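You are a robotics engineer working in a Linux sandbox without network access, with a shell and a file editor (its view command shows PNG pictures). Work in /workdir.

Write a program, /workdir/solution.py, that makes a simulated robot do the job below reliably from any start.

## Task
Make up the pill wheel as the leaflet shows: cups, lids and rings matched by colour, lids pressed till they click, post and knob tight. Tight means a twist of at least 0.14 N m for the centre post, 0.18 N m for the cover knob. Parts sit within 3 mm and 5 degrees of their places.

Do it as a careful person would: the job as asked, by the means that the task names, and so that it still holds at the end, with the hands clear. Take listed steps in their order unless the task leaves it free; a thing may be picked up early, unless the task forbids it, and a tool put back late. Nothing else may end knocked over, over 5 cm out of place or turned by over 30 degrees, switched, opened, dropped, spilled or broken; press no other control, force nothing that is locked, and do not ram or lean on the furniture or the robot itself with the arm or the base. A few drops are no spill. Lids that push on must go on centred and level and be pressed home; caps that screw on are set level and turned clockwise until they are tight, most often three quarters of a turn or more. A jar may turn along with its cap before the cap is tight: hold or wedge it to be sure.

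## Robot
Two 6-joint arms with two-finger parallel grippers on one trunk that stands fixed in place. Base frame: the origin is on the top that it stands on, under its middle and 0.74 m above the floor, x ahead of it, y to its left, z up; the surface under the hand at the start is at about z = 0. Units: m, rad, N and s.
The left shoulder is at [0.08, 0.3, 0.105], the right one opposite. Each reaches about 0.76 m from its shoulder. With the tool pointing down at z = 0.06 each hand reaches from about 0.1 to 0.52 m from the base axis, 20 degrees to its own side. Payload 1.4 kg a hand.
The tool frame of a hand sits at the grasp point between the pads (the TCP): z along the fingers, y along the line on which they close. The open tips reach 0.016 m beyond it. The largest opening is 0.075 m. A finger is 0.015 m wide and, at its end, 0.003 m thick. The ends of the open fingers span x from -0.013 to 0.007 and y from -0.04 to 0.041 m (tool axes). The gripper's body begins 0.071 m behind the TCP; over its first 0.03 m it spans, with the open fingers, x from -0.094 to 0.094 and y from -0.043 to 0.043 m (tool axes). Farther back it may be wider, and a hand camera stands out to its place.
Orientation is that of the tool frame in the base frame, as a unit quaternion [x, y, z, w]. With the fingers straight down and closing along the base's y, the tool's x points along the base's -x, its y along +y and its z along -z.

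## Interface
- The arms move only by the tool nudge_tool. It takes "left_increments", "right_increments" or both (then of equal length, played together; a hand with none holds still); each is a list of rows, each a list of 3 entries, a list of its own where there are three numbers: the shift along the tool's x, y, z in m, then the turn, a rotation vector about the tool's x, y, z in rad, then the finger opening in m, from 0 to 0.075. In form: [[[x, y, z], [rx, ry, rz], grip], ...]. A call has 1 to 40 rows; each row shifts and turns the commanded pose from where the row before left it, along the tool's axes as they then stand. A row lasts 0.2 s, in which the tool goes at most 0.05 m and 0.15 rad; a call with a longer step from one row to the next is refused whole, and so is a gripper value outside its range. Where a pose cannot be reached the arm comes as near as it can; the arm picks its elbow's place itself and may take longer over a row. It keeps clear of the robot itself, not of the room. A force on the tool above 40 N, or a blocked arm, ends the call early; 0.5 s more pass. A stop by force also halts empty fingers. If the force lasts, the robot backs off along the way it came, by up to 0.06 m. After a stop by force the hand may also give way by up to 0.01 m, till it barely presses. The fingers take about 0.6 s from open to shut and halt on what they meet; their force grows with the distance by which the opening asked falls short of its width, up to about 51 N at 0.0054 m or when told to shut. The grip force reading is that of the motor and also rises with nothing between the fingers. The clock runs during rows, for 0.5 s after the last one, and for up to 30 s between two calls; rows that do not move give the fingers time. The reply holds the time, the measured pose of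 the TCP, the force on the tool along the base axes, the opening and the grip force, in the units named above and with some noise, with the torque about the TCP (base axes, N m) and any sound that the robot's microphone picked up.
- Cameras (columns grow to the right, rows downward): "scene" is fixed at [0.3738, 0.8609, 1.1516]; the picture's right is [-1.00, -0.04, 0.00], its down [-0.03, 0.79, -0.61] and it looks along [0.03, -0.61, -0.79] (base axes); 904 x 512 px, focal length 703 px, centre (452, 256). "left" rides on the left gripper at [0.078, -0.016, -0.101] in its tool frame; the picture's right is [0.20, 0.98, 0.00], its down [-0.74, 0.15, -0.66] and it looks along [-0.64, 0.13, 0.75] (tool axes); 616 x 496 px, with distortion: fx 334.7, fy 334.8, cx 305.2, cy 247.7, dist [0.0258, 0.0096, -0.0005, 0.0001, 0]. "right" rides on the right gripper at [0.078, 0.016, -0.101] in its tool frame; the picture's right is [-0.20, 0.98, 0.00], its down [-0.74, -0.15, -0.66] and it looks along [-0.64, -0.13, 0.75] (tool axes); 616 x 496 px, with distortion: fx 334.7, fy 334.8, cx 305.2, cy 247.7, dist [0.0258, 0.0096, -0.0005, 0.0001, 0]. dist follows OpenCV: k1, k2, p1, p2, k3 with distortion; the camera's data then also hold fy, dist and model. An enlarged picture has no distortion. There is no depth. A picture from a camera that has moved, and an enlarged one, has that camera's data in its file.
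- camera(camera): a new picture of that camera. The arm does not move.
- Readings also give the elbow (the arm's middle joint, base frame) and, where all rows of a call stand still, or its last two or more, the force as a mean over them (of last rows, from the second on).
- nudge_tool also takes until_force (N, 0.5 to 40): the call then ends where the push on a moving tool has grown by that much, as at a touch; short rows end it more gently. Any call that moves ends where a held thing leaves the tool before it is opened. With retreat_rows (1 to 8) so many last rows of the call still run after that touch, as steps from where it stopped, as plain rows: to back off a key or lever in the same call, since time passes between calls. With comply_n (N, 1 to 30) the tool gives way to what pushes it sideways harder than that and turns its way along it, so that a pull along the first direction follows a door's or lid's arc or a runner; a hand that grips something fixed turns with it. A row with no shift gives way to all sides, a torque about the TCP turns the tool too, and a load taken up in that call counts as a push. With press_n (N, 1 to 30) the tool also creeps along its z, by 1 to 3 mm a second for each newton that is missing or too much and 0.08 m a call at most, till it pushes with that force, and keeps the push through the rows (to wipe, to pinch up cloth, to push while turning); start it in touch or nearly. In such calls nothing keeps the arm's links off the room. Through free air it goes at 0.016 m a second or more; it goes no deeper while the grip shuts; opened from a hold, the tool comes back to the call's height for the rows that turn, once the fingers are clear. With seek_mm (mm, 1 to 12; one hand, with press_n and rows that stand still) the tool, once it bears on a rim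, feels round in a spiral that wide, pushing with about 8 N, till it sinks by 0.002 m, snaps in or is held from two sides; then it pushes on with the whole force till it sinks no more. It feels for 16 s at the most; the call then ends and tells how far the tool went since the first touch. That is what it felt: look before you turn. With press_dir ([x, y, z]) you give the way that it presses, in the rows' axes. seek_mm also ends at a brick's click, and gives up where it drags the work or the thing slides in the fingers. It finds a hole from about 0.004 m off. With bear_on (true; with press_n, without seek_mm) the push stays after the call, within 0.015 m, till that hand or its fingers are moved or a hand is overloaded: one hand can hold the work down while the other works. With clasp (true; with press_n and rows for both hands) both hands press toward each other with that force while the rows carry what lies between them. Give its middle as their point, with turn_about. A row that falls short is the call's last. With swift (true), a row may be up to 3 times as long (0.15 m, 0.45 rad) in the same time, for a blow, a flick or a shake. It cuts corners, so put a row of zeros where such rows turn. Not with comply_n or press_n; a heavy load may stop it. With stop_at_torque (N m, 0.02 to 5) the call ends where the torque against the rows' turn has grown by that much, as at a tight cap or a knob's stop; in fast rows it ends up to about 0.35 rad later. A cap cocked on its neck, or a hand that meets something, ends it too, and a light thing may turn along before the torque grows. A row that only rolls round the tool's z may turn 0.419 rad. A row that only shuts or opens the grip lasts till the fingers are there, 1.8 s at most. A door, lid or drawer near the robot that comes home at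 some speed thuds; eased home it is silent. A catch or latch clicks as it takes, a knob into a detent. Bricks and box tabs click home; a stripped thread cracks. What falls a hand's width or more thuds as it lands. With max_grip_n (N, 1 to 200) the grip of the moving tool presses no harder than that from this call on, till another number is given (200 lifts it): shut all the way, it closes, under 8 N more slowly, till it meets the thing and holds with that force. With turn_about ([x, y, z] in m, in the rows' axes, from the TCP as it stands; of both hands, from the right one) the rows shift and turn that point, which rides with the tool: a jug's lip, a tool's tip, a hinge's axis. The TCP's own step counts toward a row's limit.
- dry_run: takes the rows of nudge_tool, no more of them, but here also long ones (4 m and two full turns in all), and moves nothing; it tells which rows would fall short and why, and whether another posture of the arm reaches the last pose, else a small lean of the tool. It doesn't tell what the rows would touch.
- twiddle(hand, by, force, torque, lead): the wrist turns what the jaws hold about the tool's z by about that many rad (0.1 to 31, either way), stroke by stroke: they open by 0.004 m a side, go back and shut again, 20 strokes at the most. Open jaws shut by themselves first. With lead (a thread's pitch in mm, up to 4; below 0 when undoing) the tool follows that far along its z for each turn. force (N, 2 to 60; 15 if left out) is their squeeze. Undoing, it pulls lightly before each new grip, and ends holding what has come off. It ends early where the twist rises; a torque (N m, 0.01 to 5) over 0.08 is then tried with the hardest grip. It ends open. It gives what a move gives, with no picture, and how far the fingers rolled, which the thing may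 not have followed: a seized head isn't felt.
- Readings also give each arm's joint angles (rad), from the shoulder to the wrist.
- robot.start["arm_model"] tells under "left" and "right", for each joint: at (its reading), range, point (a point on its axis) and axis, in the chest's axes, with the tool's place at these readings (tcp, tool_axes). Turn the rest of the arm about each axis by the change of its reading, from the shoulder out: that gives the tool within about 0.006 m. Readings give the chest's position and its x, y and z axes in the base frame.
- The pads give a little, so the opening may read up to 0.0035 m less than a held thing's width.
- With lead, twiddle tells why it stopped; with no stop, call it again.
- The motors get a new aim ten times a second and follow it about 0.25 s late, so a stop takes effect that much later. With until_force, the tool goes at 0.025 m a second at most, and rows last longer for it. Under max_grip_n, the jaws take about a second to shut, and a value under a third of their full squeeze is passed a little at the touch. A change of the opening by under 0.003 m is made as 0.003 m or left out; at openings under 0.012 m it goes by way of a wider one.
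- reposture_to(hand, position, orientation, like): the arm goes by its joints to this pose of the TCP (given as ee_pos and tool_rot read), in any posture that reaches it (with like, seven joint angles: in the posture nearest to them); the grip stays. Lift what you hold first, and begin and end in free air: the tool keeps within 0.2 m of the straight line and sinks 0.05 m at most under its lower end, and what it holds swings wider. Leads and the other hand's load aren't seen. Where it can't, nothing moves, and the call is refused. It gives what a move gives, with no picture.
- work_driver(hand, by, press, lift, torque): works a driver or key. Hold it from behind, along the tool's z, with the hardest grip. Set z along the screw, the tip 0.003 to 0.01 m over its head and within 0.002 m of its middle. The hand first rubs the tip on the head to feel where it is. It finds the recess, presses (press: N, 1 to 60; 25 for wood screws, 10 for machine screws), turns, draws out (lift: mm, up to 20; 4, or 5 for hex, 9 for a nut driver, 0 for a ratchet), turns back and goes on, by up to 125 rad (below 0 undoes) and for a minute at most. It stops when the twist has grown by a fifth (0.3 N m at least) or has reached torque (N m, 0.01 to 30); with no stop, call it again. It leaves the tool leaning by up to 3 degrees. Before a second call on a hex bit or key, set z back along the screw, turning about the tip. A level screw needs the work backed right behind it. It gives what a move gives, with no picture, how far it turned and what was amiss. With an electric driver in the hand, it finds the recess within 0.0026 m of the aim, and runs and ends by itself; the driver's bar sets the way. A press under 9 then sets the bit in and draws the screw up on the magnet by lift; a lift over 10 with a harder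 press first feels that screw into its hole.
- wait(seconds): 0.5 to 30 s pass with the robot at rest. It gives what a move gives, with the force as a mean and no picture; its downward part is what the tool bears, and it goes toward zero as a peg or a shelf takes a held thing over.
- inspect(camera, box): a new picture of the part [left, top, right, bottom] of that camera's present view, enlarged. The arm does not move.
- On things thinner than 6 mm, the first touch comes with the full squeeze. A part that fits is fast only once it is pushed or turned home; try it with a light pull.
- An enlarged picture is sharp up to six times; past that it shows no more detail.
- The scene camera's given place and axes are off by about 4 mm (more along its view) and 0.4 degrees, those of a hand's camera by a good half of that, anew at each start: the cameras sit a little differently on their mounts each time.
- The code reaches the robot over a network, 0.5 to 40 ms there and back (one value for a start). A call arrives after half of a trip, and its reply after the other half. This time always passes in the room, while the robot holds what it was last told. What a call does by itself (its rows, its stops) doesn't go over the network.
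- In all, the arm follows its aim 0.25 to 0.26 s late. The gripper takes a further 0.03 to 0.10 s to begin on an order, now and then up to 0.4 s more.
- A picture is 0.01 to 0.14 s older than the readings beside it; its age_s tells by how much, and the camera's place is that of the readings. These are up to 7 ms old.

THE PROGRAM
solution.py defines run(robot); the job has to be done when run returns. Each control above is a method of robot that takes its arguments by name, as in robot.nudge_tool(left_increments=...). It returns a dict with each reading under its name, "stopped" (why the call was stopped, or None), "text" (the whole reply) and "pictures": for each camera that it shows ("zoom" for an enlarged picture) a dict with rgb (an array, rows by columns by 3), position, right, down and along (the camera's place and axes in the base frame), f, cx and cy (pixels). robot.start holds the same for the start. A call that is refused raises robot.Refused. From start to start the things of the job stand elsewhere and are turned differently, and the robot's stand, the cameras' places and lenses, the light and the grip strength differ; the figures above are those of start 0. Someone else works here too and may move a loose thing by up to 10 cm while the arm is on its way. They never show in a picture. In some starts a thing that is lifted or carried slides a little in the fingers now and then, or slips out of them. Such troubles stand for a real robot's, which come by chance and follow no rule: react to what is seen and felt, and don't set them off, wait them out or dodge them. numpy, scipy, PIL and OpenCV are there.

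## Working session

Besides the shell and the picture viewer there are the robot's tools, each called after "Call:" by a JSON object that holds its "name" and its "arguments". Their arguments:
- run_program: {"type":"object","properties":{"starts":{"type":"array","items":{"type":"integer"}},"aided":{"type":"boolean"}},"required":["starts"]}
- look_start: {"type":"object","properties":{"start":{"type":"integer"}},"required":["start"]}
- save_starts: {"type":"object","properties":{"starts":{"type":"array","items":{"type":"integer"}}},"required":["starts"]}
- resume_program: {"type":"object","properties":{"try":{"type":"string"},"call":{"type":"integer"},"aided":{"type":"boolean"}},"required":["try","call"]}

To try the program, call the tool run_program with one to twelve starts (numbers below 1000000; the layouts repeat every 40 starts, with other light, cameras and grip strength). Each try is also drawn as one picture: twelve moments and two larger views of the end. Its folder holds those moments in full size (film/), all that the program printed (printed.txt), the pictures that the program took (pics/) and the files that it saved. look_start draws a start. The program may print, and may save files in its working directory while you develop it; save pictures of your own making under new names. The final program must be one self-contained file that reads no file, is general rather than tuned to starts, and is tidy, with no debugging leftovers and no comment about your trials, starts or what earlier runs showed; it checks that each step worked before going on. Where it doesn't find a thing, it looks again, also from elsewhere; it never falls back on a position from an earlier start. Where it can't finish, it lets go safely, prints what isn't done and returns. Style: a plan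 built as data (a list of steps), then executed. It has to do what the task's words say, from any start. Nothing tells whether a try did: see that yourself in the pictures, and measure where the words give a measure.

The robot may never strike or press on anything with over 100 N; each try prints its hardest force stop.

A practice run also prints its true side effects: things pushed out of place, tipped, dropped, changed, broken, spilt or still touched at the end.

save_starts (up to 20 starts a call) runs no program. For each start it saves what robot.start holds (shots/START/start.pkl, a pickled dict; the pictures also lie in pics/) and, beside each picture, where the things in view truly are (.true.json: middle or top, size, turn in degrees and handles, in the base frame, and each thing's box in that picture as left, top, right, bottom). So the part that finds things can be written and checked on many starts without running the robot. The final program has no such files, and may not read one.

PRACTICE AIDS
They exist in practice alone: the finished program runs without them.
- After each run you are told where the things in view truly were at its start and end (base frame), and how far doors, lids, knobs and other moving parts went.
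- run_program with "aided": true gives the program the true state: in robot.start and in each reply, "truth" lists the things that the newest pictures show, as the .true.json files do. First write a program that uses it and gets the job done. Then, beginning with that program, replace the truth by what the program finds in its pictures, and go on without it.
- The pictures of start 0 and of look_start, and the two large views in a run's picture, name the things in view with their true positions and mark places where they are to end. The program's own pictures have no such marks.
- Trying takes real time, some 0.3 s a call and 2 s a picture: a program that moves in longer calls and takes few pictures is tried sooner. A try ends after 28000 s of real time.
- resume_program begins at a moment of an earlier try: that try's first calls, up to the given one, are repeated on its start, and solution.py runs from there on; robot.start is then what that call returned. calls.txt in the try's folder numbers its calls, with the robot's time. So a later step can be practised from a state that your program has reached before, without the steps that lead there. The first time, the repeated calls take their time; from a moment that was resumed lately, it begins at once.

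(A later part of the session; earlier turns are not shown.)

```bash
cd /workdir; cat src/h_fit.py src/i_plan.py; cat dev/build.sh dev/aid.py dev/trace.py dev/ed.py dev/sh.py
```

```text
# ---------------------------------------------------------------- fitting

# Heights over the seat: where a part is lined up, where it first meets the wheel, and where it comes to rest
# before it is turned or pressed home.
LINE_UP = {"post": 0.05, "cup": 0.05, "lid": 0.05, "cover": 0.082, "knob": 0.04}
ENTRY = {"post": 0.011, "cup": 0.009, "lid": 0.0065, "cover": 0.026, "knob": 0.009}
REST = {"post": 0.005, "cup": 0.0, "lid": 0.0015, "cover": 0.0, "knob": 0.005}
TIGHT = {"post": 0.14, "knob": 0.18}
RELEASE = 0.004
STROKE_START, STROKE = 1.9, 3.8


def best_yaw(table, arm, thing, pose_at, gap):
    """The turn about the upright that leaves the hand most room and its joints most play."""
    room = Room(table, arm, thing)
    poses = [(pose_at(yaw), yaw) for yaw in YAWS]
    options = [(100 * min(room.at(pose, gap), 0.008) + 2 * min(arm.reserve(pose), 0.15) - 0.02 * abs(arm.joints(pose)[5]), yaw)
               for pose, yaw in poses if arm.reserve(pose) > 0.02 and room.at(pose, gap) > 0]
    if not options:
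        raise Trouble(f"the hand cannot reach the place for the {thing}")
    return max(options)[1]


def height_on_axis(table, thing):
    """How far over its seat the left hand's camera sees a part; None if it doesn't see it centred there."""
    arm = table.left
    for swivel in (0.0, 0.7, 0.7):
        if swivel:
            swivel *= -np.sign(arm.joints(arm.pose)[5])
            travel(table, arm, Pose(turn(UP * swivel) @ arm.pose.R, arm.pose.p))
        if not track_wheel(table, arm):
            continue
        seat = standing(table.wheel @ table.seat(thing))
        view = arm.look(seat @ thing.points.mean(0), 0.04)
        top = (thing.points + table.seat(thing))[:, 2].max()
        beneath = [silhouette(view, table.wheel, points)[1] for paint, points in wheel_solids(table)
                   if paint == thing.paint and points[:, 2].max() < top - 0.001]
        pose, share = fit(view, [(thing.paint, thing.points)], seat, np.array([0.0006, 0.0006, 0.006]), 1e-4, beneath)
        if share > 0.4 and span(pose.p, seat.p) < 0.0025:
            return pose.p[2] - seat.p[2]
    return None


def set_on(table, thing):
    """Lines the part in the left hand up with its seat and lowers it until it rests there."""
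    arm, entry, rest = table.left, ENTRY[thing.kind], REST[thing.kind]

    def over_seat(height, yaw):
        return standing(table.wheel @ (table.seat(thing) + UP * height), yaw) @ arm.hold.inverse()

    def left_to_go():
        return ((arm.pose @ arm.hold).p[2] - (table.wheel @ table.seat(thing))[2] - rest) / (entry - rest)

    for _ in range(3):
        yaw = best_yaw(table, arm, thing, lambda yaw: over_seat(rest, yaw), thing.width + 2 * RELEASE)
        travel(table, arm, over_seat(LINE_UP[thing.kind], yaw))
        if not track_wheel(table, arm):
            refind_wheel(table, arm)
            continue
        if not check_hold(arm):
            raise Trouble(f"the {thing} has slid in the fingers")
        arm.settle(over_seat(entry + 0.008, yaw), 0.0012, tries=3)
        if not track_wheel(table, arm):
            continue
        arm.settle(over_seat(entry + 0.004, yaw), 0.0007, tries=6)
        arm.press(3, entry + 0.004)
        if left_to_go() > 0.45:
            arm.press(6, seek_mm=4)
        if left_to_go() < 0.6:
            return
    raise Trouble(f"the {thing} does not go into its place")


def leave(table, thing):
    """Lets go of a part that rests on its seat, and rises."""
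    arm = table.left
    let_go(arm, RELEASE)
    thing.fitted = True
    table.move_wheel(table.wheel)
    arm.move(arm.nearest(above(arm.pose, 0.03)))


def place(table, thing):
    """Puts a part on its seat and checks that it sits there."""
    if thing.fitted:
        return
    bring(table, thing)
    table.left.clicked = False
    set_on(table, thing)
    leave(table, thing)
    height = height_on_axis(table, thing)
    if height is None or height > REST[thing.kind] + 0.003:
        thing.fitted, thing.pose = False, thing.pose.shifted(UP * (height or 0.0))
        raise Trouble(f"the {thing} does not sit in its place")


def press_home(table, lid):
    """Presses the lid's middle with the shut fingertips until it clicks."""
    arm = table.left

    def over_lid(height, yaw):
        top = table.wheel @ (table.seat(lid) + UP * (BULK["lid"][0][2] + height))
        return Pose(facing(yaw), top - facing(yaw) @ FINGER_ENDS.mean(0))

    yaw = best_yaw(table, arm, lid, lambda yaw: over_lid(0.0, yaw), 0.0)
    if np.linalg.norm(turn_vector(facing(yaw).T @ arm.pose.R)) > 0.1 or span(arm.pose.p, lid.pose.p) > 0.01:
        travel(table, arm, over_lid(0.025, yaw))
    arm.jaws(0, max_grip_n=10)
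    if not track_wheel(table, arm):
        refind_wheel(table, arm)
        raise Trouble("the wheel has been moved")
    arm.settle(over_lid(0.007, yaw), 0.001)
    for force in (16, 23, 30):
        arm.press(force)
        if arm.clicked:
            break
    arm.move(arm.nearest(above(arm.pose, 0.03)))
    if not arm.clicked:
        raise Trouble(f"the {lid} has not clicked")


def screw_tight(table, thing):
    """Turns the part clockwise, stroke by stroke, until two strokes in a row end at the twist that is needed."""
    arm = table.left

    def on_axis(yaw):
        return grasp_pose(thing, standing(table.wheel @ (table.seat(thing) + UP * 0.0025)), yaw, 0.0)

    def arc(by, height=None):
        """Clockwise round the wheel's axis."""
        poses = [on_axis(yaw) for yaw in bearing(-arm.pose.R[:, 0]) - np.linspace(0, by, int(abs(by) / 0.12) + 2)[1:]]
        return [pose if height is None else pose.shifted(UP * (height - pose.p[2])) for pose in poses]

    stops = 0
    for _ in range(16):
        arm.follow(arc(arm.joints(arm.pose)[5] - STROKE_START))
        if not track_wheel(table, arm):
            raise Trouble("the wheel is not where it was")
        arm.settle(arc(0.0)[-1], 0.001, tries=3)
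        arm.jaws(0, max_grip_n=45)
        if not arm.grips(thing):
            raise Trouble(f"the fingers missed the {thing}")
        stopped = arm.follow(arc(STROKE, arm.pose.p[2]), press_n=9, stop_at_torque=TIGHT[thing.kind] + 0.08)
        arm.press(1, 0.0)
        arm.jaws(thing.width + 2 * LEEWAY)
        stops = stops + 1 if stopped else 0
        if stops == 2:
            break
    arm.move(arm.nearest(above(arm.pose, 0.03)))
    if stops < 2 or (height_on_axis(table, thing) or 0.0) > 0.0025:
        raise Trouble(f"the {thing} is not tight")


# ---------------------------------------------------------------- the plan

def look_round(table, _):
    """Finds the leaflet, the wheel and the parts, first with the arms as they stand and then with them out of the way."""
    for arm in (table.right, table.left, None):
        find_leaflet(table, table.scene.look())
        if arm is not None:
            park(table, arm)
    survey(table, table.scene)


def calibrate_arm(table, arm):
    survey(table, table.scene)
    near = sorted((thing.middle for thing in landmarks(table)), key=lambda place: span(place, arm.root))[:6]
    if arm is table.left and table.wheel is not None:
        near = [table.wheel.p]
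    if not near:
        raise Trouble(f"the {arm.side} arm has nothing to be calibrated on")
    calibrate(table, arm, np.median(near, axis=0))


def find_all(table, _):
    if not search(table, lambda: table.wheel is not None and not table.missing(), table.last_seen):
        raise Trouble("not found: " + ", ".join(map(str, table.missing() or ["the wheel"])))


def recover(table):
    """After a mishap: sets down what is still held, lifts the hands, and finds what has gone astray."""
    for arm in table.arms:
        thing = arm.load
        if thing is not None:
            arm.jaws(0)
            if arm.grips(thing):
                arm.move(arm.nearest(above(arm.pose, 0.02)))
                set_down(table, arm, standing([0.0, 0.0, 0.0]) if (arm.pose @ arm.hold).tilt < 0.8 else lying(thing, (0.0, 0.0), 0.0))
            else:
                thing.pose, arm.load = arm.pose @ arm.hold, None
                table.lose(thing)
        if arm.opening < 0.04:
            arm.jaws(arm.opening + 2 * RELEASE)
        if arm.pose.p[2] < 0.11:
            arm.move(arm.nearest(above(arm.pose, 0.11 - arm.pose.p[2])))
    if table.left.calibrated and (table.wheel is None or table.missing()):
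        find_all(table, None)


def carry_out(table, plan):
    for index, (action, subject, aim) in enumerate(plan):
        for attempt in range(5):
            try:
                if attempt:
                    recover(table)
                action(table, subject)
                break
            except Trouble as trouble:
                print(f"{aim}: {trouble}")
        else:
            return plan[index:]
    return []


def preparation(table):
    return [(look_round, None, "look round"),
            (calibrate_arm, table.left, "calibrate the left arm"),
            (calibrate_arm, table.right, "calibrate the right arm"),
            (find_all, None, "find the parts")]


def assembly(table):
    """The leaflet's steps. Near parts go first, which clears the way to the far ones."""
    def nearest_first(things):
        return sorted(things.values(), key=lambda thing: span(thing.pose.p, table.left.root))

    plan = [(place, table.post, "set the post on"), (screw_tight, table.post, "screw the post tight")]
    plan += [(place, cup, f"put the {cup} in its ring") for cup in nearest_first(table.cups)]
    for lid in nearest_first(table.lids):
        plan += [(place, lid, f"set the {lid} on"), (press_home, lid, f"press the {lid} home")]
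    return plan + [(place, table.cover, "put the cover on"), (place, table.knob, "set the knob on"),
                   (screw_tight, table.knob, "screw the knob tight")]


def run(robot):
    table = Table(robot)
    undone = carry_out(table, preparation(table)) or carry_out(table, assembly(table))
    for arm in table.arms:
        park(table, arm)
    print("Not done: " + ", ".join(aim for _, _, aim in undone) if undone else "The pill wheel is made up.")
#!/bin/bash
# usage: build.sh [extra dev files]
cd /workdir; cat src/*.py "$@" > solution.py; python -m py_compile solution.py
import pickle
np.set_printoptions(precision=2,suppress=True,linewidth=170)
TRUTH={}
def soak(r):
    for t in r.get('truth',[]): TRUTH[t['name']]=t
    return r
def tname(t): return {'cup':t.paint+' pill cup','lid':t.paint+' cup lid','post':'centre post','cover':'clear cover','knob':'cover knob'}[t.kind]
def tpose(thing):
    t=TRUTH[tname(thing)]; c=np.array(t['centre'],float)
    if thing.kind=='post' and c[2]<0.02:
        a=heading(np.radians(t['yaw'])); print('post truth',t); return None
    c[2]=t['foot_top_z'][0]; return standing(c)
def truth_table(robot,table):
    soak(robot.start); soak(robot.camera(camera='scene'))
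    for th in table.things:
        if tname(th) in TRUTH: th.pose=tpose(th)
    table.ground+=[th.pose.p[:2].tolist() for th in table.things if th.pose is not None]
    t=TRUTH['pill wheel base']; table.wheel=standing([*t['centre'][:2],0],np.radians(t['yaw']-90))
    table.leaflet=standing(table.wheel@np.array([-0.22,0.13,0])if False else table.wheel.p+0.23*heading(np.radians(t['yaw']+90))+0.13*heading(np.radians(t['yaw'])),np.radians(t['yaw']-90))
def show(arm,tag=''):
    r=arm.reply; h=arm.side; P=arm.pose
    extra=[l for l in r['text'].split('\n') if not l.startswith(('left_','right_','chest','time_s','left joints','right joints','stopped'))]
    print(f"{tag:14s} t={r['time_s']} p={P.p*1000} tilt={np.degrees(Pose(P.R@FINGERS_DOWN,P.p).tilt):.1f} yaw={np.degrees(bearing(-P.R[:,0])):.0f} F={r[h+'_contact_force']} T={r[h+'_ft_torque']} o={r[h+'_opening']} g={r[h+'_grip_force']}",r['stopped'] or '',extra or '')
class Spy:
    def __init__(s,robot): s._r=robot; s.start=robot.start; s.n=0
    def __getattr__(s,name):
        f=getattr(s._r,name)
        def call(**k):
            s.n+=1; return soak(f(**k))
        return call
def pose_out(p): return None if p is None else (p.R.tolist(),p.p.tolist())
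def pose_in(p): return None if p is None else Pose(np.array(p[0]),np.array(p[1]))
def checkpoint(robot,table,tag):
    st=dict(n=robot.n,ground=[list(map(float,g)) for g in table.ground],wheel=pose_out(table.wheel),leaflet=pose_out(table.leaflet),things=[(pose_out(t.pose),t.fitted) for t in table.things],
      arms=[dict(errors=a.errors.tolist(),cal=a.calibrated,gap=float(a.gap),load=None if a.load is None else table.things.index(a.load),hold=pose_out(a.hold),mount=pose_out(a.mount),shift=a.mount_shift.tolist()) for a in table.arms])
    open(f'ck_{tag}.txt','w').write(repr(st))
def restore(robot,st):
    robot.start=dict(robot.wait(seconds=0.5)); robot.start['pictures']={n:robot.camera(camera=n)['pictures'][n] for n in('scene','left','right')}
    robot.n+=st['n']
    table=Table(robot); table.wheel=pose_in(st['wheel']); table.leaflet=pose_in(st['leaflet'])
    for t,(p,f) in zip(table.things,st['things']): t.pose=pose_in(p); t.fitted=f
    table.ground=st.get('ground') or table.ground+[th.pose.p[:2].tolist() for th in table.things if th.pose is not None]
    for a,d in zip(table.arms,st['arms']):
        a.errors=np.array(d['errors']); a.calibrated=d['cal']; a.gap=d['gap']; a.load=None if d['load'] is None else table.things[d['load']]; a.hold=pose_in(d['hold']); a.mount=pose_in(d['mount']); a.mount_shift=np.array(d['shift'])
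    return table
def tshow(*names):
    for n in names:
        t=TRUTH.get(n); print('   truth',n,t and (t['centre'],t['yaw'],t['tilt'],t['foot_top_z'],{k:v for k,v in t.items() if k not in('name','centre','size','yaw','tilt','foot_top_z','box')}))
import time as _time, traceback
import builtins
_LOG=open('trace.txt','w')
def print(*a,**k):
    builtins.print(*a,file=_LOG,flush=True)
    if len(a)==1 and not str(a[0]).startswith(('[',' ')) or 'MOVED' in str(a[1:2]) or a[0]=='cpu': builtins.print(*a)
SPY=TABLE=None; HELD=set()
_tinit=Table.__init__
def _ti(self,robot):
    global TABLE
    _tinit(self,robot); TABLE=self
Table.__init__=_ti
def _stamp():
    return f"[{SPY.n:4d} {SPY.t:6.1f}s]"
class Spy:
    def __init__(s,robot): s._r=robot; s.start=robot.start; s.n=0; s.t=0; s.Refused=robot.Refused; soak(robot.start)
    def __getattr__(s,name):
        f=getattr(s._r,name)
        def call(**k):
            s.n+=1; r=f(**k)
            for t in r.get('truth',[]):
                o=TRUTH.get(t['name']); held=TABLE is not None and any(a.load is not None and tname(a.load)==t['name'] for a in TABLE.arms)
                if held: HELD.add(t['name'])
                elif t['name'] in HELD: HELD.discard(t['name'])
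                elif o and np.linalg.norm(np.subtract(o['centre'],t['centre']))>0.02 and t['centre'][2]<0.035: print(_stamp(),'   MOVED',t['name'],o['centre'],t['centre'],o['yaw'],t['yaw'],t['tilt'])
            soak(r); s.t=r.get('time_s',s.t)
            if r.get('stopped'): print(_stamp(),'   stopped:',r['stopped'])
            for l in r.get('text','').split('\n'):
                if not l.startswith(('left_','right_','chest','time_s','left joints','right joints','stopped')) and name not in('camera','inspect') and l: print(_stamp(),'   ',l[:200])
            return r
        return call
def _fmt(a):
    if isinstance(a,Arm): return a.side
    if isinstance(a,Thing): return str(a)
    if isinstance(a,Pose): return f"P{a.p*1000}t{np.degrees(a.tilt):.0f}"
    if isinstance(a,(Table,Camera)) or callable(a): return ''
    if isinstance(a,tuple): return '('+' '.join(_fmt(x) for x in a)+')'
    if isinstance(a,(float,np.floating)): return f"{a:.4f}"
    return str(a)
_depth=0
def _wrap(name,after=None,quiet=False):
    f=globals()[name]
    def g(*a,**k):
        global _depth
        if not quiet: print(_stamp(),' '*_depth+name,*[x for x in map(_fmt,a) if x])
        _depth+=1
        try: r=f(*a,**k)
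        finally: _depth-=1
        if after: after(r,*a)
        return r
    g.__name__=name; globals()[name]=g
def _off(thing):
    t=TRUTH.get(tname(thing))
    if t is None or thing.pose is None: return f"{thing}: {'None' if thing.pose is None else thing.pose.p*1000} truth {t and t['centre']}"
    c=np.array(t['centre']); mid=thing.pose@(UP*BULK[thing.kind][-1][2]/2)
    return f"{thing}: off {(mid-c)*1000} tilt {np.degrees(thing.pose.tilt):.0f}/{t['tilt']}"
def _say(*a): print(_stamp(),' '*_depth+'  ->',*a)
def _report(r,table,*a):
    w=TRUTH.get('pill wheel base')
    _say('wheel',table.wheel and (table.wheel.p*1000,round(np.degrees(bearing(table.wheel.R[:,0])))),w and (w['centre'],w['yaw']-90),'leaflet',table.leaflet and (table.leaflet.p*1000,round(np.degrees(bearing(table.leaflet.R[:,0])))))
    for t in table.things: print('      ',_off(t))
_wrap('look_round',_report); _wrap('find_all',lambda r,table,*a:(_say('missing',table.missing())))
_wrap('calibrate',lambda r,table,arm,*a:_say(arm.errors*1000,arm.mount_shift*1000))
_wrap('solve_errors',lambda r,arm,rec:_say('scatter %.2f'%(r*1000),len(rec[-1][1])),True)
_wrap('examine_post',lambda r,table:_say(_off(table.post),np.degrees(bearing(table.post.pose.R[:,2])),TRUTH['centre post']['yaw']))
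_wrap('take',lambda r,table,arm,th,way:_say(_off(th),'open',arm.opening,'seen',arm.hold_as_seen is not None and (arm.hold_as_seen.p-arm.hold.p)*1000))
_wrap('set_down',lambda r,table,arm,att:None)
_wrap('let_go',lambda r,arm,l:None,True)
_wrap('set_on',lambda r,table,th:_say('rest',((table.left.pose@table.left.hold).p-table.wheel@table.seat(th))*1000))
_wrap('check_hold',lambda r,arm:None if r else _say('hold bad'),True)
_wrap('track_wheel',lambda r,table,arm:None if r else _say('track failed'),True)
_wrap('height_on_axis',lambda r,table,th:_say('height',r and round(r*1000,1),'truth',TRUTH[tname(th)]['foot_top_z'],TRUTH[tname(th)]['tilt']),True)
for _n in ('refind_wheel','search','recover','press_home','screw_tight'): _wrap(_n)
_wrap('place',lambda r,table,th:checkpoint(SPY,table,str(th).replace(' ','_')))
_follow=Arm.follow
def _f(self,path,**o):
    z=self.pose.p[2]; r=_follow(self,path,**o)
    if 'stop_at_torque' in o: _say('stroke z %.1f -> %.1f'%((z-TABLE.wheel.p[2])*1000,(self.pose.p[2]-TABLE.wheel.p[2])*1000),'off %.1f'%(span(self.pose.p,TABLE.wheel.p)*1000),'wheel %.1f'%np.degrees(bearing(TABLE.wheel.R[:,0])),self.reply['left_ft_torque'][2],self.reply['left_contact_force'],self.opening,r)
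    return r
Arm.follow=_f
_run=run
def run(robot):
    global SPY
    SPY=Spy(robot); t0=_time.process_time()
    try: _run(SPY)
    except Exception: traceback.print_exc(file=__import__('sys').stdout)
    print('cpu',round(_time.process_time()-t0),'calls',SPY.n,'time',SPY.t)
def sub(path,old,new,count=1):
    path='/workdir/src/'+path
    s=open(path).read(); assert s.count(old)>=1,(path,old); assert count==0 or s.count(old)==count,(path,old,s.count(old)); open(path,'w').write(s.replace(old,new))
def between(path,start,end,new):
    path='/workdir/src/'+path
    s=open(path).read(); i=s.index(start); j=len(s) if end is None else s.index(end,i); open(path,'w').write(s[:i]+new+s[j:])
import sys,glob,os,numpy as np,cv2
from PIL import Image
def pics(run):
    d=glob.glob(f'/workdir/runs/{run}*')[0]
    calls=[int(l.split()[0]) for l in open(d+'/calls.txt') if l.split() and l.split()[-1] in('camera','inspect')]
    files=[f for f in sorted(glob.glob(d+'/pics/*.png'),key=lambda f:int(os.path.basename(f).split('_')[0])) if not os.path.basename(f).startswith('000')]
    if len(calls)!=len(files): print('count mismatch',len(calls),len(files))
    return dict(zip(calls[::-1],files[::-1]))
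if __name__=='__main__':
    P=pics(sys.argv[1]); cols=int(sys.argv[2]); ims=[]; want=[]
    for a in sys.argv[3:]:
        lo,_,hi=a.partition('-'); want+=[n for n in sorted(P) if int(lo)<=n<=int(hi or lo)]
    for n in want:
        im=np.array(Image.open(P[n]).convert('RGB')); k=616/im.shape[1]; im=cv2.resize(im,None,fx=k,fy=k,interpolation=cv2.INTER_AREA)[:496]
        im=np.vstack([im,np.zeros((496-len(im),616,3),np.uint8)]); cv2.putText(im,str(n),(8,28),0,0.9,(255,0,0),2); ims.append(im)
    ims+=[ims[0]*0]*(-len(ims)%cols)
    S=np.vstack([np.hstack(ims[i:i+cols]) for i in range(0,len(ims),cols)])
    if S.shape[1]>1500: k=1500/S.shape[1]; S=cv2.resize(S,None,fx=k,fy=k,interpolation=cv2.INTER_AREA)
    Image.fromarray(S).save('/workdir/view/a.png')
```

```bash
cd /workdir; ls runs | tail -12; cat dev/mock.py; for d in runs/021*; do echo == $d; wc -l $d/trace.txt; done
```

```text
013_start28
014_start28
015_start28
016_start28
017_start28
018_start28
019_start28
020_start31
021_start16
021_start25
021_start3
021_start31
import sys,time,io,contextlib
import glob,json,pickle
exec(''.join(open(f).read() for f in sorted(glob.glob('/workdir/src/*.py'))))
np.set_printoptions(precision=2,suppress=True,linewidth=170)
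LAY=pickle.load(open('/workdir/dev/layouts.pkl','rb'))
class R:
    Refused=RuntimeError
    def __init__(s,n): s.start=pickle.load(open(f'/workdir/shots/{n}/start.pkl','rb'))
LOG=[]; STATE={}
def play(self,rows,**o):
    table=STATE['table']; room=Room(table,self,right_now=True) if len(rows)>6 and STATE.get('go') else None
    for sh,rv,g in rows:
        self.reading=self.reading@Pose(turn(rv),np.array(sh))
        if self.reserve(self.pose)<0.005: STATE['limit']=STATE.get('limit',0)+1
        if room is not None:
            c=room.at(self.pose,self.gap,None if self.load is None else self.hold@self.load.shell); STATE['clear']=min(STATE.get('clear',1),c)
        if self.load is not None and self.load.kind=='cup': STATE['tilt']=max(STATE.get('tilt',0),(self.pose@self.hold).tilt)
    STATE['rows']=STATE.get('rows',0)+len(rows); self.opening=self.gap; self.clicked=True
    return 'stop_at_torque' in o
Arm.play=play; Arm.grips=lambda s,t:True; Arm.look=lambda s,*a,**k:None
def press(self,force,depth=0.012,**o):
    t=self.load
    if t is not None:
        P=self.pose@self.hold; table=STATE['table']
        z=(table.wheel@table.seat(t))[2]+REST[t.kind] if span(P.p,table.wheel.p)<0.08 else (0 if P.tilt<0.4 else t.width/2)
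        self.reading=self.reading.shifted(UP*(z-P.p[2]))
Arm.press=press
pinpoint=lambda v,t,g,s:(g,1.0); seen_in_hand=lambda a:None; track_wheel=lambda t,a:True; examine_post=lambda t:None; survey=lambda t,e:None
height_on_axis=lambda table,t:STATE.get('h',0.0); check_seat=lambda *a:None
_take=take
def take(table,arm,thing,way):
    r=Room(table,arm,thing,thing.pose); g=grasp_pose(thing,thing.pose,*way)
    LOG.append(f"{thing.paint[:3]}{thing.kind[:3]}:{arm.side[0]}{np.degrees(way[1]):.0f}/{r.at(g,thing.width+2*LEEWAY)*1000:.0f}"); _take(table,arm,thing,way)
_go=go
def go(table,arm,goal):
    STATE['go']=True
    try: _go(table,arm,goal)
    finally: STATE['go']=False
def build(n,seed=None):
    L=LAY[n]; table=Table(R(n)); STATE.clear(); STATE['table']=table; LOG.clear()
    table.wheel=standing(*L['wheel']); table.leaflet=standing(*L['leaflet'])
    for t in table.things:
        p,a=L[str(t)]; t.pose=standing(p) if a is None else lying(t,p,a); table.ground.append(list(p[:2]))
    for a in table.arms: a.calibrated=True
    return table
def shove(table,rng,which):
    for _ in range(200):
        d=rng.uniform(0.05,0.1)*heading(rng.uniform(0,7)); t=None if which=='wheel' else which
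        p=(table.wheel.p if t is None else t.middle)+d; rad=0.1 if t is None else t.radius
        w=table.wheel
        if t is None: table.wheel=None
        P=table.pillars(without=t); table.wheel=w
        if (np.linalg.norm(P[:,:2]-p[:2],axis=1)-P[:,2]).min()>rad+0.01 and table.gap_to_leaflet(np.array([[p[0],p[1],0,rad]]))>0.01 and span(p,table.left.root)<0.75:
            if t is None: table.wheel=w.shifted(d)
            else: t.pose=t.pose.shifted(d)
            return d
def one(arg):
    n,mode=arg; t0=time.time(); table=build(n); rng=np.random.default_rng(n+1000*len(mode)); out=io.StringIO()
    if mode.startswith('wheel'): shove(table,rng,'wheel')
    with contextlib.redirect_stdout(out):
        try:
            for a in (table.right,table.left): park(table,a)
            undone=carry_out(table,assembly(table))
        except Trouble as e: print('EXC',e); undone=[1]
    msgs=sorted(set(l for l in out.getvalue().split('\n') if l and 'height' not in l))
    hard=[l for l in LOG if int(l.split('/')[1])<9 or abs(int(l.split(':')[1][1:].split('/')[0]))>45]
    return f"{n:2d} {'FAIL' if undone else 'ok  '} r={span(table.wheel.p,table.left.root):.2f} takes={len(LOG)} rows={STATE['rows']} clear={STATE.get('clear',1)*1000:.0f} tilt={np.degrees(STATE.get('tilt',0)):.0f} lim={STATE.get('limit',0)} {time.time()-t0:.0f}s {' '.join(hard)} {msgs or ''}"
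if __name__=='__main__':
    from multiprocessing import Pool
    mode=sys.argv[1]; ns=[int(a) for a in sys.argv[2:]] or range(40)
    with Pool(2) as p:
        for l in p.imap(one,[(n,mode) for n in ns]): print(l,flush=True)
== runs/021_start16
209 runs/021_start16/trace.txt
== runs/021_start25
127 runs/021_start25/trace.txt
== runs/021_start3
209 runs/021_start3/trace.txt
== runs/021_start31
196 runs/021_start31/trace.txt
```

```bash
cd /workdir; cut -c1-190 runs/021_start16/trace.txt | sed -n 20,209p
```

```text
[  26    8.7s] calibrate left [ 0.3   0.26 -0.  ]
[  29   17.6s]    -> scatter 0.18 10
[  31   19.8s]    -> scatter 0.20 8
[  33   22.0s]    -> scatter 0.20 8
[  35   24.8s]    -> scatter 0.16 7
[  37   33.0s]    -> scatter 0.20 9
[  39   35.9s]    -> scatter 0.21 10
[  41   38.2s]    -> scatter 0.24 9
[  43   40.6s]    -> scatter 0.23 11
[  45   45.3s]    -> scatter 0.21 9
[  45   45.3s]   -> [ 5.21 -4.47  4.36 75.43 -8.49  8.86 16.56  1.86 -4.65  5.11  0.66 10.79  1.61 -0.32 -3.93  1.89] [1.6  1.68 0.31]
[  46   45.3s] calibrate right [0.34 0.   0.01]
[  50   61.3s]    -> scatter 0.01 1
[  52   63.4s]    -> scatter 0.20 2
[  54   65.7s]    -> scatter 0.24 2
[  56   68.0s]    -> scatter 0.25 5
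[  58   72.2s]    -> scatter 0.18 11
[  62   78.7s]    -> scatter 0.34 4
[  64   80.9s]    -> scatter 0.40 11
[  66   83.2s]    -> scatter 0.44 5
[  68   86.8s]    -> scatter 0.47 2
[  68   86.8s]   -> [ -8.07  16.76  -1.7   -9.2   35.14  53.9   -3.28  -2.25   2.56 -11.17  -3.64   5.84  14.35   3.25  -9.94  -0.23] [-0.37 -2.42  0.64]
[  68   86.8s] find_all None
[  68   86.8s]  search [0.35 0.15 0.  ]
[  96  124.9s]   -> missing []
[  96  124.9s] place post
[  98  124.9s]  examine_post
[ 100  130.0s]    -> post: off [-2.01  1.12 -0.27] tilt 90/90 82.0454350609576 82.0
[ 100  130.0s]  take left post (4.5736 0.7500 0.0000)
[ 109  140.8s]    -> post: off [-1.06  1.94 -0.45] tilt 90/90 open 0.025 seen [ 2.11 -0.3   2.48]
[ 109  140.8s]  set_down left P[0. 0. 0.]t0
[ 117  158.6s]  examine_post
[ 119  162.6s]    -> post: off [-0.68  1.22 20.88] tilt 0/90 -173.95475659522677 82.0
[ 119  162.6s]  take left post (-0.3514 0.0000 0.0000)
[ 127  170.2s]    -> post: off [-0.94  1.86 20.72] tilt 0/90 open 0.0246 seen False
[ 127  170.2s]  set_on post
[ 138  180.9s]    -> rest [1.06 0.05 4.1 ]
[ 145  185.2s]    -> height 4.5 truth [0.019, 0.087] 0
[ 145  185.2s] screw_tight post
[ 149  200.0s]    -> stroke z 54.0 -> 50.9 off 0.1 wheel -179.2 0.1 [-2.2, 0.3, 11.7] 0.0246 False
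[ 156  219.6s]    -> stroke z 54.0 -> 51.7 off 0.8 wheel -179.0 0.15 [-1.4, -2.0, 13.0] 0.0246 False
[ 164  242.5s]    -> stroke z 55.8 -> 52.8 off 0.9 wheel -179.0 0.09 [-2.4, -1.4, 11.5] 0.0246 False
[ 173  265.3s]    -> stroke z 54.7 -> 52.2 off 0.3 wheel -179.2 0.09 [-3.6, -2.0, 10.9] 0.0246 False
[ 180  286.1s]    -> stroke z 54.1 -> 51.5 off 0.4 wheel -179.1 0.11 [-0.2, -3.2, 12.6] 0.0248 False
[ 188  308.1s]    -> stroke z 54.0 -> 51.0 off 0.5 wheel -179.1 0.12 [-2.6, -1.7, 13.6] 0.0248 False
[ 195  326.0s]    stopped: stopped in row 21 (left hand): the torque grew by the amount asked; the commanded pose is now the measured one
[ 195  326.0s]    -> stroke z 54.4 -> 53.3 off 1.4 wheel -179.2 -0.02 [-1.9, 0.7, -0.1] 0.0246 True
[ 204  338.8s]    stopped: stopped in row 2 (left hand): the torque grew by the amount asked; the commanded pose is now the measured one
[ 204  338.8s]    -> stroke z 54.1 -> 54.4 off 0.3 wheel -177.4 -0.18 [5.8, 1.0, 2.9] 0.0246 True
[ 209  342.4s]    -> height -0.4 truth [0.014, 0.082] 0
[ 209  342.4s] place red cup
[ 211  342.4s]  take left red cup (0.5480 0.0000 0.0000)
[ 219  354.0s]    -> red cup: off [ -2.1    2.95 -16.9 ] tilt 0/0 open 0.034 seen [ 0.38 -0.3  -0.21]
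[ 219  354.0s]  set_on red cup
[ 228  363.0s]    -> rest [ 0.48 -0.27  0.99]
[ 232  365.4s]    -> height -0.1 truth [0.014, 0.042] 0
[ 232  365.4s] place orange cup
[ 234  365.4s]  take left orange cup (1.0915 0.0000 0.0000)
[ 241  375.5s]    -> orange cup: off [ -4.     1.43 -16.44] tilt 0/0 open 0.0342 seen [-0.01 -0.2  -0.63]
[ 241  375.5s]  set_on orange cup
[ 253  404.2s]     the left tool went since the first touch: [0.0006, 0.0008, -0.0044]
[ 253  404.2s]    -> rest [ 0.62  1.36 -5.83]
[ 257  406.6s]    -> height 0.4 truth [0.014, 0.042] 0
[ 257  406.6s] place purple cup
[ 260  406.6s]  take left purple cup (6.5516 0.0000 0.0000)
[ 269  416.9s]    -> purple cup: off [ -3.1    2.06 -17.16] tilt 0/0 open 0.0336 seen [-0.47 -0.21 -0.18]
[ 269  416.9s]  set_on purple cup
[ 279  444.7s]     the left tool went since the first touch: [0.0, -0.0004, -0.0022]
[ 279  444.7s]    -> rest [-0.34 -0.21 -3.57]
[ 283  447.1s]    -> height -0.3 truth [0.014, 0.042] 0
[ 283  447.1s] place pink cup
[ 285  447.1s]  take left pink cup (0.6347 0.0000 0.0000)
[ 293  458.4s]    -> pink cup: off [ -3.36   1.98 -16.04] tilt 0/0 open 0.0336 seen [-0.12 -0.2  -0.14]
[ 293  458.4s]  set_on pink cup
[ 300  467.4s]    -> rest [-0.13  0.6   0.37]
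[ 304  469.9s]    -> height 0.6 truth [0.014, 0.042] 0
[ 304  469.9s] place blue cup
[ 306  469.9s]  take left blue cup (0.3778 0.0000 0.0000)
[ 315  482.5s]    -> blue cup: off [ -2.67   3.08 -17.53] tilt 0/0 open 0.0336 seen [-0.49 -0.2  -0.48]
[ 315  482.5s]  set_on blue cup
[ 324  491.5s]    -> rest [ 0.5   0.47 -1.02]
[ 328  493.9s]    -> height 0.1 truth [0.014, 0.042] 0
[ 328  493.9s] place green cup
[ 329  493.9s]  take left green cup (1.1975 0.0000 0.0000)
[ 338  507.3s]    -> green cup: off [ -3.74   2.96 -12.06] tilt 0/0 open 0.0336 seen [ 0.91 -0.22 -1.37]
[ 338  507.3s]  set_on green cup
[ 347  518.5s]    -> rest [ 1.09  0.25 -1.44]
[ 351  521.0s]    -> height 0.4 truth [0.014, 0.042] 0
[ 351  521.0s] place yellow cup
[ 352  521.0s]  take left yellow cup (0.7089 0.0000 0.0000)
[ 363  534.8s]    -> yellow cup: off [ -4.22   2.57 -19.37] tilt 0/0 open 0.0342 seen [ 0.69 -0.18 -0.59]
[ 363  534.8s]  set_on yellow cup
[ 377  549.2s]    -> rest [ 1.11  0.41 -0.78]
[ 381  551.6s]    -> height 0.0 truth [0.014, 0.042] 0
[ 381  551.6s] place yellow lid
[ 382  551.6s]  take left yellow lid (-0.7651 0.0000 0.0000)
[ 390  562.5s]    -> yellow lid: off [ -1.34  -0.78 -15.95] tilt 0/0 open 0.035 seen [ 0.2  -0.29  0.49]
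[ 390  562.5s]  set_on yellow lid
[ 397  570.5s]    -> rest [ 0.78 -0.03  2.72]
[ 401  573.0s]    -> height 2.4 truth [0.037, 0.048] 0
[ 401  573.0s] press_home yellow lid
[ 408  582.6s]     heard: snap
[ 409  583.7s] place red lid
[ 410  583.7s]  take left red lid (-1.0328 0.0000 0.0000)
[ 417  594.1s]    -> red lid: off [ -0.77  -1.   -14.87] tilt 0/0 open 0.0352 seen [ 0.2  -0.32 -0.04]
[ 417  594.1s]  set_on red lid
[ 429  605.9s]    -> rest [-1.05  0.53  3.04]
[ 433  608.3s]    -> height 1.8 truth [0.037, 0.048] 0
[ 433  608.3s] press_home red lid
[ 438  616.1s]     heard: snap
[ 439  617.3s] place purple lid
[ 441  617.3s]  take left purple lid (-0.9650 0.0000 0.0000)
[ 449  628.4s]    -> purple lid: off [ -0.65  -0.06 -14.39] tilt 0/1 open 0.0348 seen [ 1.11 -0.34 -0.75]
[ 449  628.4s]  set_on purple lid
[ 460  639.5s]    -> rest [ 0.92 -0.14  3.49]
[ 464  641.9s]    -> height 3.1 truth [0.037, 0.048] 0
[ 464  641.9s] press_home purple lid
[ 469  649.7s]     heard: snap
[ 470  650.9s] place pink lid
[ 471  650.9s]  take left pink lid (-0.5892 0.0000 0.0000)
[ 479  660.0s]    -> pink lid: off [ -1.39   1.24 -14.03] tilt 0/1 open 0.0352 seen [ 0.18 -0.28 -1.01]
[ 479  660.0s]  set_on pink lid
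[ 491  680.4s]    stopped: stopped in row 8 (left hand): it sank and bears again, or is held from two sides; the commanded pose is now the measured one
[ 491  680.4s]     the left tool went since the first touch: [-0.0004, 0.0002, -0.0065]
[ 491  680.4s]     heard: snap
[ 491  680.4s]    -> rest [-0.06  0.47 -5.81]
[ 495  682.8s]    -> height 1.1 truth [0.036, 0.047] 0
[ 495  682.8s] press_home pink lid
[ 500  690.9s] place green lid
[ 502  690.9s]  take left green lid (-0.7531 0.0000 0.0000)
[ 512  703.0s]    -> green lid: off [ -2.64   0.67 -19.23] tilt 0/1 open 0.0352 seen [ 0.75 -0.4   0.49]
[ 512  703.0s]  set_on green lid
[ 523  714.5s]    -> rest [1.69 0.19 1.27]
[ 527  716.9s]    -> height 2.1 truth [0.037, 0.048] 0
[ 527  716.9s] press_home green lid
[ 531  724.0s]     heard: snap
[ 532  725.1s] place orange lid
[ 533  725.1s]  take left orange lid (3.4862 0.0000 0.0000)
[ 537  732.1s]    MOVED orange cup lid [0.477, -0.053, 0.007] [0.465, -0.033, 0.018] -32.0 22.0 90
[ 538  733.9s]     left hand out of reach, approached as far as the arm can: row 1 (row 1: joint 4 at its end (1 is at the shoulder); short by 0.006 m and 0.035 rad)
[ 541  736.4s]     left hand out of reach, approached as far as the arm can: row 1 (row 1: joint 4 at its end (1 is at the shoulder); short by 0.02 m and 0.07 rad)
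set the orange lid on: the hand does not get down to the orange lid
[ 542  737.3s] recover
[ 543  738.1s]     left hand out of reach, approached as far as the arm can: row 1 (row 1: joint 4 at its end (1 is at the shoulder); short by 0.019 m and 0.017 rad)
[ 543  738.1s] place orange lid
[ 545  738.1s]  take right orange lid (2.2889 0.0000 0.0000)
[ 546  741.2s]     left hand out of reach, approached as far as the arm can: row 4 (row 4: joint 4 at its end (1 is at the shoulder); short by 0.01 m and 0.035 rad)
[ 547  742.2s]     left hand out of reach, approached as far as the arm can: row 2 (row 2: joint 4 at its end (1 is at the shoulder); short by 0.011 m and 0.0 rad)
[ 548  742.2s]    MOVED orange cup lid [0.464, -0.033, 0.018] [0.445, -0.003, 0.006] 22.0 124.0 180
[ 548  743.2s]     left hand out of reach, approached as far as the arm can: row 2 (row 2: joint 4 at its end (1 is at the shoulder); short by 0.014 m and 0.0 rad)
[ 550  752.8s]     left hand out of reach, approached as far as the arm can: row 3 (row 3: joint 4 at its end (1 is at the shoulder); short by 0.006 m and 0.052 rad)
set the orange lid on: the left arm falls short
[ 550  752.8s] recover
[ 550  752.8s] place orange lid
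[ 551  752.8s]  take right orange lid (2.2889 0.0000 0.0000)
set the orange lid on: the orange lid is not where it was
[ 553  762.7s] recover
[ 554  764.1s]  find_all None
[ 554  764.1s]   search [ 0.48 -0.05  0.  ]
[ 560  780.2s]    -> missing []
[ 560  780.2s] place orange lid
[ 562  780.2s]  take left orange lid (4.2193 0.0000 0.0000)
set the orange lid on: the orange lid is not where it was
[ 564  783.8s] recover
[ 565  785.2s]  find_all None
[ 565  785.2s]   search [ 0.44 -0.    0.  ]
[ 572  802.2s]    -> missing []
[ 572  802.2s] place orange lid
[ 574  802.2s]  take left orange lid (4.2184 0.0000 0.0000)
[ 583  813.3s]    -> orange lid: off [ -0.88  -6.25 -22.2 ] tilt 0/180 open 0.0346 seen [ 3.32  0.49 -1.72]
[ 583  813.3s]  set_on orange lid
[ 592  825.1s]    -> rest [2.64 0.76 0.29]
[ 596  827.5s]    -> height -1.9 truth [0.042, 0.053] 180
[ 596  827.5s] press_home orange lid
press the orange lid home: the orange lid has not clicked
[ 604  841.0s] recover
[ 606  843.4s] press_home orange lid
press the orange lid home: the orange lid has not clicked
[ 614  854.4s] recover
[ 616  857.0s] press_home orange lid
press the orange lid home: the orange lid has not clicked
[ 624  867.9s] recover
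[ 626  870.5s] press_home orange lid
press the orange lid home: the orange lid has not clicked
[ 636  883.3s] recover
[ 638  886.0s] press_home orange lid
press the orange lid home: the orange lid has not clicked
[ 648  897.9s]    MOVED orange cup lid [0.258, 0.301, 0.047] [0.264, 0.324, 0.032] -126.0 -131.0 106
Not done: press the orange lid home, set the blue lid on, press the blue lid home, put the cover on, set the knob on, screw the knob tight
cpu 51 calls 648 time 901.5
```

```bash
cd /workdir; ls runs/021_start16; sed -n 530,542p runs/021_start16/calls.txt | cut -c1-300; cut -c1-190 runs/021_start31/trace.txt | sed -n 50,196p | grep -v "stroke z"
```

```text
calls.txt
ck_blue_cup.txt
ck_green_cup.txt
ck_green_lid.txt
ck_orange_cup.txt
ck_orange_lid.txt
ck_pink_cup.txt
ck_pink_lid.txt
ck_post.txt
ck_purple_cup.txt
ck_purple_lid.txt
ck_red_cup.txt
ck_red_lid.txt
ck_yellow_cup.txt
ck_yellow_lid.txt
film
film.png
pics
printed.txt
solution.py
trace.txt
530 721.9 s nudge_tool
531 724.0 s nudge_tool
532 725.1 s nudge_tool
533 725.1 s camera
534 730.8 s nudge_tool
535 730.8 s inspect
536 732.1 s nudge_tool
537 733.0 s nudge_tool
538 733.9 s nudge_tool
539 734.8 s nudge_tool
540 735.7 s nudge_tool
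541 736.4 s nudge_tool
542 737.3 s nudge_tool
[  86  125.9s]    -> post: off [ 0.52  8.09 -0.22] tilt 90/90 open 0.025 seen [1.51 0.24 1.73]
[  86  125.9s]  set_down right P[0. 0. 0.]t0
[  92  137.4s]  examine_post
[  96  154.5s]    -> post: off [-187.29  -27.31   20.91] tilt 0/90 -169.3091525336502 -117.0
[  96  154.5s]  take left post (-0.7746 0.0000 0.0000)
[ 104  162.4s]    -> post: off [-186.34  -25.59   20.79] tilt 0/90 open 0.025 seen [-2.17 -0.23 -2.47]
[ 104  162.4s]  set_on post
[ 114  172.4s]    -> rest [0.02 0.6  0.31]
[ 118  174.8s]    -> height 3.9 truth [0.0, 0.026] 90
[ 118  174.8s] screw_tight post
[ 171  322.8s]    stopped: stopped in row 19 (left hand): the torque grew by the amount asked; the commanded pose is now the measured one
[ 180  335.2s]    stopped: stopped in row 3 (left hand): the torque grew by the amount asked; the commanded pose is now the measured one
[ 185  338.8s]    -> height -0.4 truth [0.0, 0.026] 90
[ 185  338.8s] place orange cup
[ 187  338.8s]  take left orange cup (0.0412 0.0000 0.0000)
[ 195  350.9s]    -> orange cup: off [  2.87   7.75 -15.28] tilt 0/0 open 0.0339 seen [ 0.98  0.04 -0.71]
[ 195  350.9s]  set_on orange cup
[ 208  363.4s]    -> rest [ 0.34  0.75 -0.33]
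[ 212  365.9s]    -> height -0.8 truth [0.014, 0.042] 0
[ 212  365.9s] place blue cup
[ 214  365.9s]  take left blue cup (0.0742 0.0000 0.0000)
[ 222  375.8s]    -> blue cup: off [  4.9    7.93 -15.96] tilt 0/0 open 0.0342 seen [ 1.69 -0.01 -2.38]
[ 222  375.8s]  set_on blue cup
[ 233  388.0s]    -> rest [ 0.44  0.34 -2.59]
[ 237  390.6s]    -> height -1.2 truth [0.014, 0.042] 0
[ 237  390.6s] place green cup
[ 238  390.6s]  take left green cup (1.0748 0.0000 0.0000)
[ 245  402.1s]    -> green cup: off [  3.55   8.83 -21.24] tilt 0/1 open 0.0339 seen [ 1.33  0.02 -4.4 ]
[ 245  402.1s]  set_on green cup
[ 255  413.3s]    -> rest [ 1.31  0.38 -2.6 ]
[ 259  415.8s]    -> height -0.9 truth [0.014, 0.042] 0
[ 259  415.8s] place pink cup
[ 260  415.8s]  take left pink cup (2.0248 0.0000 0.0000)
[ 270  428.1s]    -> pink cup: off [  3.06   7.7  -21.86] tilt 0/1 open 0.0342 seen [ 1.17 -0.13 -3.67]
[ 270  428.1s]  set_on pink cup
[ 281  441.8s]    -> rest [ 0.91  0.83 -2.78]
[ 285  444.0s]    -> height -0.9 truth [0.014, 0.042] 0
[ 285  444.0s] place purple cup
[ 287  444.0s]  take left purple cup (1.8305 0.0000 0.0000)
[ 295  457.3s]    -> purple cup: off [  6.87   6.45 -11.49] tilt 0/1 open 0.0336 seen [ 1.43 -0.14 -2.21]
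[ 295  457.3s]  set_on purple cup
[ 306  471.2s]    -> rest [ 1.78 -0.11 -1.43]
[ 310  473.6s]    -> height 0.7 truth [0.014, 0.042] 0
[ 310  473.6s] place red cup
[ 312  473.6s]  take left red cup (-0.1890 0.4500 0.0000)
[ 324  490.0s]    -> red cup: off [  9.76   6.02 -12.23] tilt 0/1 open 0.0342 seen [ 0.62 -0.05 -2.73]
[ 324  490.0s]  set_down left P[0. 0. 0.]t0
[ 330  498.8s]  take left red cup (0.0007 0.0000 0.0000)
[ 338  507.3s]    -> red cup: off [  3.41   6.89 -17.18] tilt 0/0 open 0.0336 seen [-0.    0.   -2.89]
[ 338  507.3s]  set_on red cup
[ 348  517.4s]    -> rest [ 0.03  0.61 -2.32]
[ 352  519.8s]    -> height 0.6 truth [0.014, 0.042] 0
[ 352  519.8s] place yellow cup
[ 354  519.8s]  take left yellow cup (0.1174 0.6000 0.0000)
put the yellow cup in its ring: the hand does not get down to the yellow cup
[ 363  533.8s] recover
[ 365  536.9s] place yellow cup
[ 367  536.9s]  take left yellow cup (0.1199 0.7000 0.0000)
[ 376  547.1s]    -> yellow cup: off [ 12.69   6.68 -10.08] tilt 0/1 open 0.0336 seen [ 1.24  0.07 -1.31]
[ 376  547.1s]  set_down left P[0. 0. 0.]t0
[ 382  556.1s]  take left yellow cup (0.0957 0.0000 0.0000)
[ 391  566.3s]    -> yellow cup: off [  4.59   8.07 -15.95] tilt 0/0 open 0.0333 seen [ 0.79  0.06 -1.49]
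[ 391  566.3s]  set_on yellow cup
[ 403  578.6s]    -> rest [ 0.76  0.9  -1.09]
[ 407  581.0s]    -> height 0.0 truth [0.014, 0.042] 0
[ 407  581.0s] place yellow lid
[ 408  581.0s]  take left yellow lid (-0.4627 0.0000 0.0000)
[ 417  592.9s]    -> yellow lid: off [  3.6    6.67 -15.97] tilt 0/0 open 0.0352 seen [ 1.23  0.04 -0.33]
[ 417  592.9s]  set_on yellow lid
[ 427  604.2s]    -> rest [0.04 0.77 3.48]
[ 431  606.4s]    -> height 0.6 truth [0.037, 0.048] 0
[ 431  606.4s] press_home yellow lid
[ 438  617.3s]     heard: snap
[ 439  618.5s] place red lid
[ 441  618.5s]  take left red lid (-0.7081 0.0000 0.0000)
[ 450  632.0s]    -> red lid: off [  2.34   6.71 -14.07] tilt 0/0 open 0.0349 seen [ 0.26 -0.02 -0.45]
[ 450  632.0s]  set_on red lid
[ 460  643.7s]    -> rest [0.74 1.12 1.43]
[ 464  646.2s]    -> height 3.3 truth [0.037, 0.048] 0
[ 464  646.2s] press_home red lid
[ 470  656.0s]     heard: snap
[ 471  657.1s] place purple lid
[ 473  657.1s]  take left purple lid (-0.9407 0.0000 0.0000)
[ 481  667.0s]    -> purple lid: off [  2.39   5.5  -14.88] tilt 0/0 open 0.0352 seen [ 0.75 -0.03 -0.04]
[ 481  667.0s]  set_on purple lid
[ 492  677.6s]    -> rest [0.53 0.51 2.34]
[ 496  680.1s]    -> height 2.5 truth [0.037, 0.048] 0
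[ 496  680.1s] press_home purple lid
[ 501  689.3s]     heard: snap
[ 502  690.5s] place orange lid
[ 504  690.5s]  take left orange lid (-0.5433 0.0000 0.0000)
[ 514  702.0s]    -> orange lid: off [  5.02   7.26 -16.31] tilt 0/0 open 0.0346 seen [ 0.58 -0.06 -0.61]
[ 514  702.0s]  set_on orange lid
[ 524  713.6s]    -> rest [-0.5   0.69  1.68]
[ 528  716.0s]    -> height 0.7 truth [0.037, 0.048] 0
[ 528  716.0s] press_home orange lid
[ 535  727.0s]     heard: snap
[ 536  728.2s] place green lid
[ 538  728.2s]  take left green lid (0.5054 0.0000 0.0000)
[ 548  742.4s]    -> green lid: off [  3.27   4.28 -16.9 ] tilt 0/0 open 0.0352 seen [-0.01 -0.01 -1.33]
[ 548  742.4s]  set_on green lid
[ 560  757.9s]    -> rest [ 0.31 -0.19  0.45]
[ 564  760.4s]    -> height 1.8 truth [0.037, 0.048] 0
[ 564  760.4s] press_home green lid
[ 574  783.4s]     heard: snap
[ 575  784.5s] place blue lid
[ 577  784.5s]  take right blue lid (6.5748 0.0000 0.0000)
[ 586  804.2s]    -> blue lid: off [  1.15   2.66 -17.87] tilt 0/1 open 0.0352 seen [ 1.52  0.27 -0.34]
[ 586  804.2s]  set_down right P[0. 0. 0.]t0
[ 592  818.8s]  take left blue lid (-1.3828 0.0000 0.0000)
[ 603  842.5s]    -> blue lid: off [  4.03   5.03 -13.46] tilt 0/0 open 0.0349 seen [ 1.84 -0.1  -1.17]
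[ 603  842.5s]  set_on blue lid
[ 614  854.7s]    -> rest [ 0.53 -0.65  0.46]
[ 618  857.6s]    -> height 0.1 truth [0.037, 0.048] 0
[ 618  857.6s] press_home blue lid
[ 626  869.9s]     heard: snap
[ 627  871.0s] place pink lid
[ 629  871.0s]  take left pink lid (3.2654 0.0000 0.0000)
[ 638  888.1s]    MOVED pink cup lid [0.371, -0.119, 0.009] [0.368, -0.1, 0.018] 154.0 -172.0 91
[ 641  890.9s]    MOVED pink cup lid [0.368, -0.104, 0.018] [0.383, -0.123, 0.02] -173.0 -176.0 88
set the pink lid on: the fingers missed the pink lid
[ 641  894.6s] recover
[ 643  897.4s] place pink lid
[ 645  897.4s]  take left pink lid (3.2671 0.0000 0.0000)
set the pink lid on: the pink lid is not where it was
[ 647  898.9s] recover
[ 648  900.0s]  find_all None
[ 648  900.0s]   search [ 0.38 -0.12  0.  ]
set the pink lid on: not found: pink lid
[ 767 1104.3s] recover
[ 767 1104.3s]  find_all None
[ 767 1104.3s]   search [ 0.38 -0.12  0.  ]
set the pink lid on: not found: pink lid
[ 885 1303.6s] recover
[ 885 1303.6s]  find_all None
[ 885 1303.6s]   search [ 0.38 -0.12  0.  ]
set the pink lid on: not found: pink lid
Not done: set the pink lid on, press the pink lid home, put the cover on, set the knob on, screw the knob tight
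cpu 80 calls 1005 time 1509.7
```

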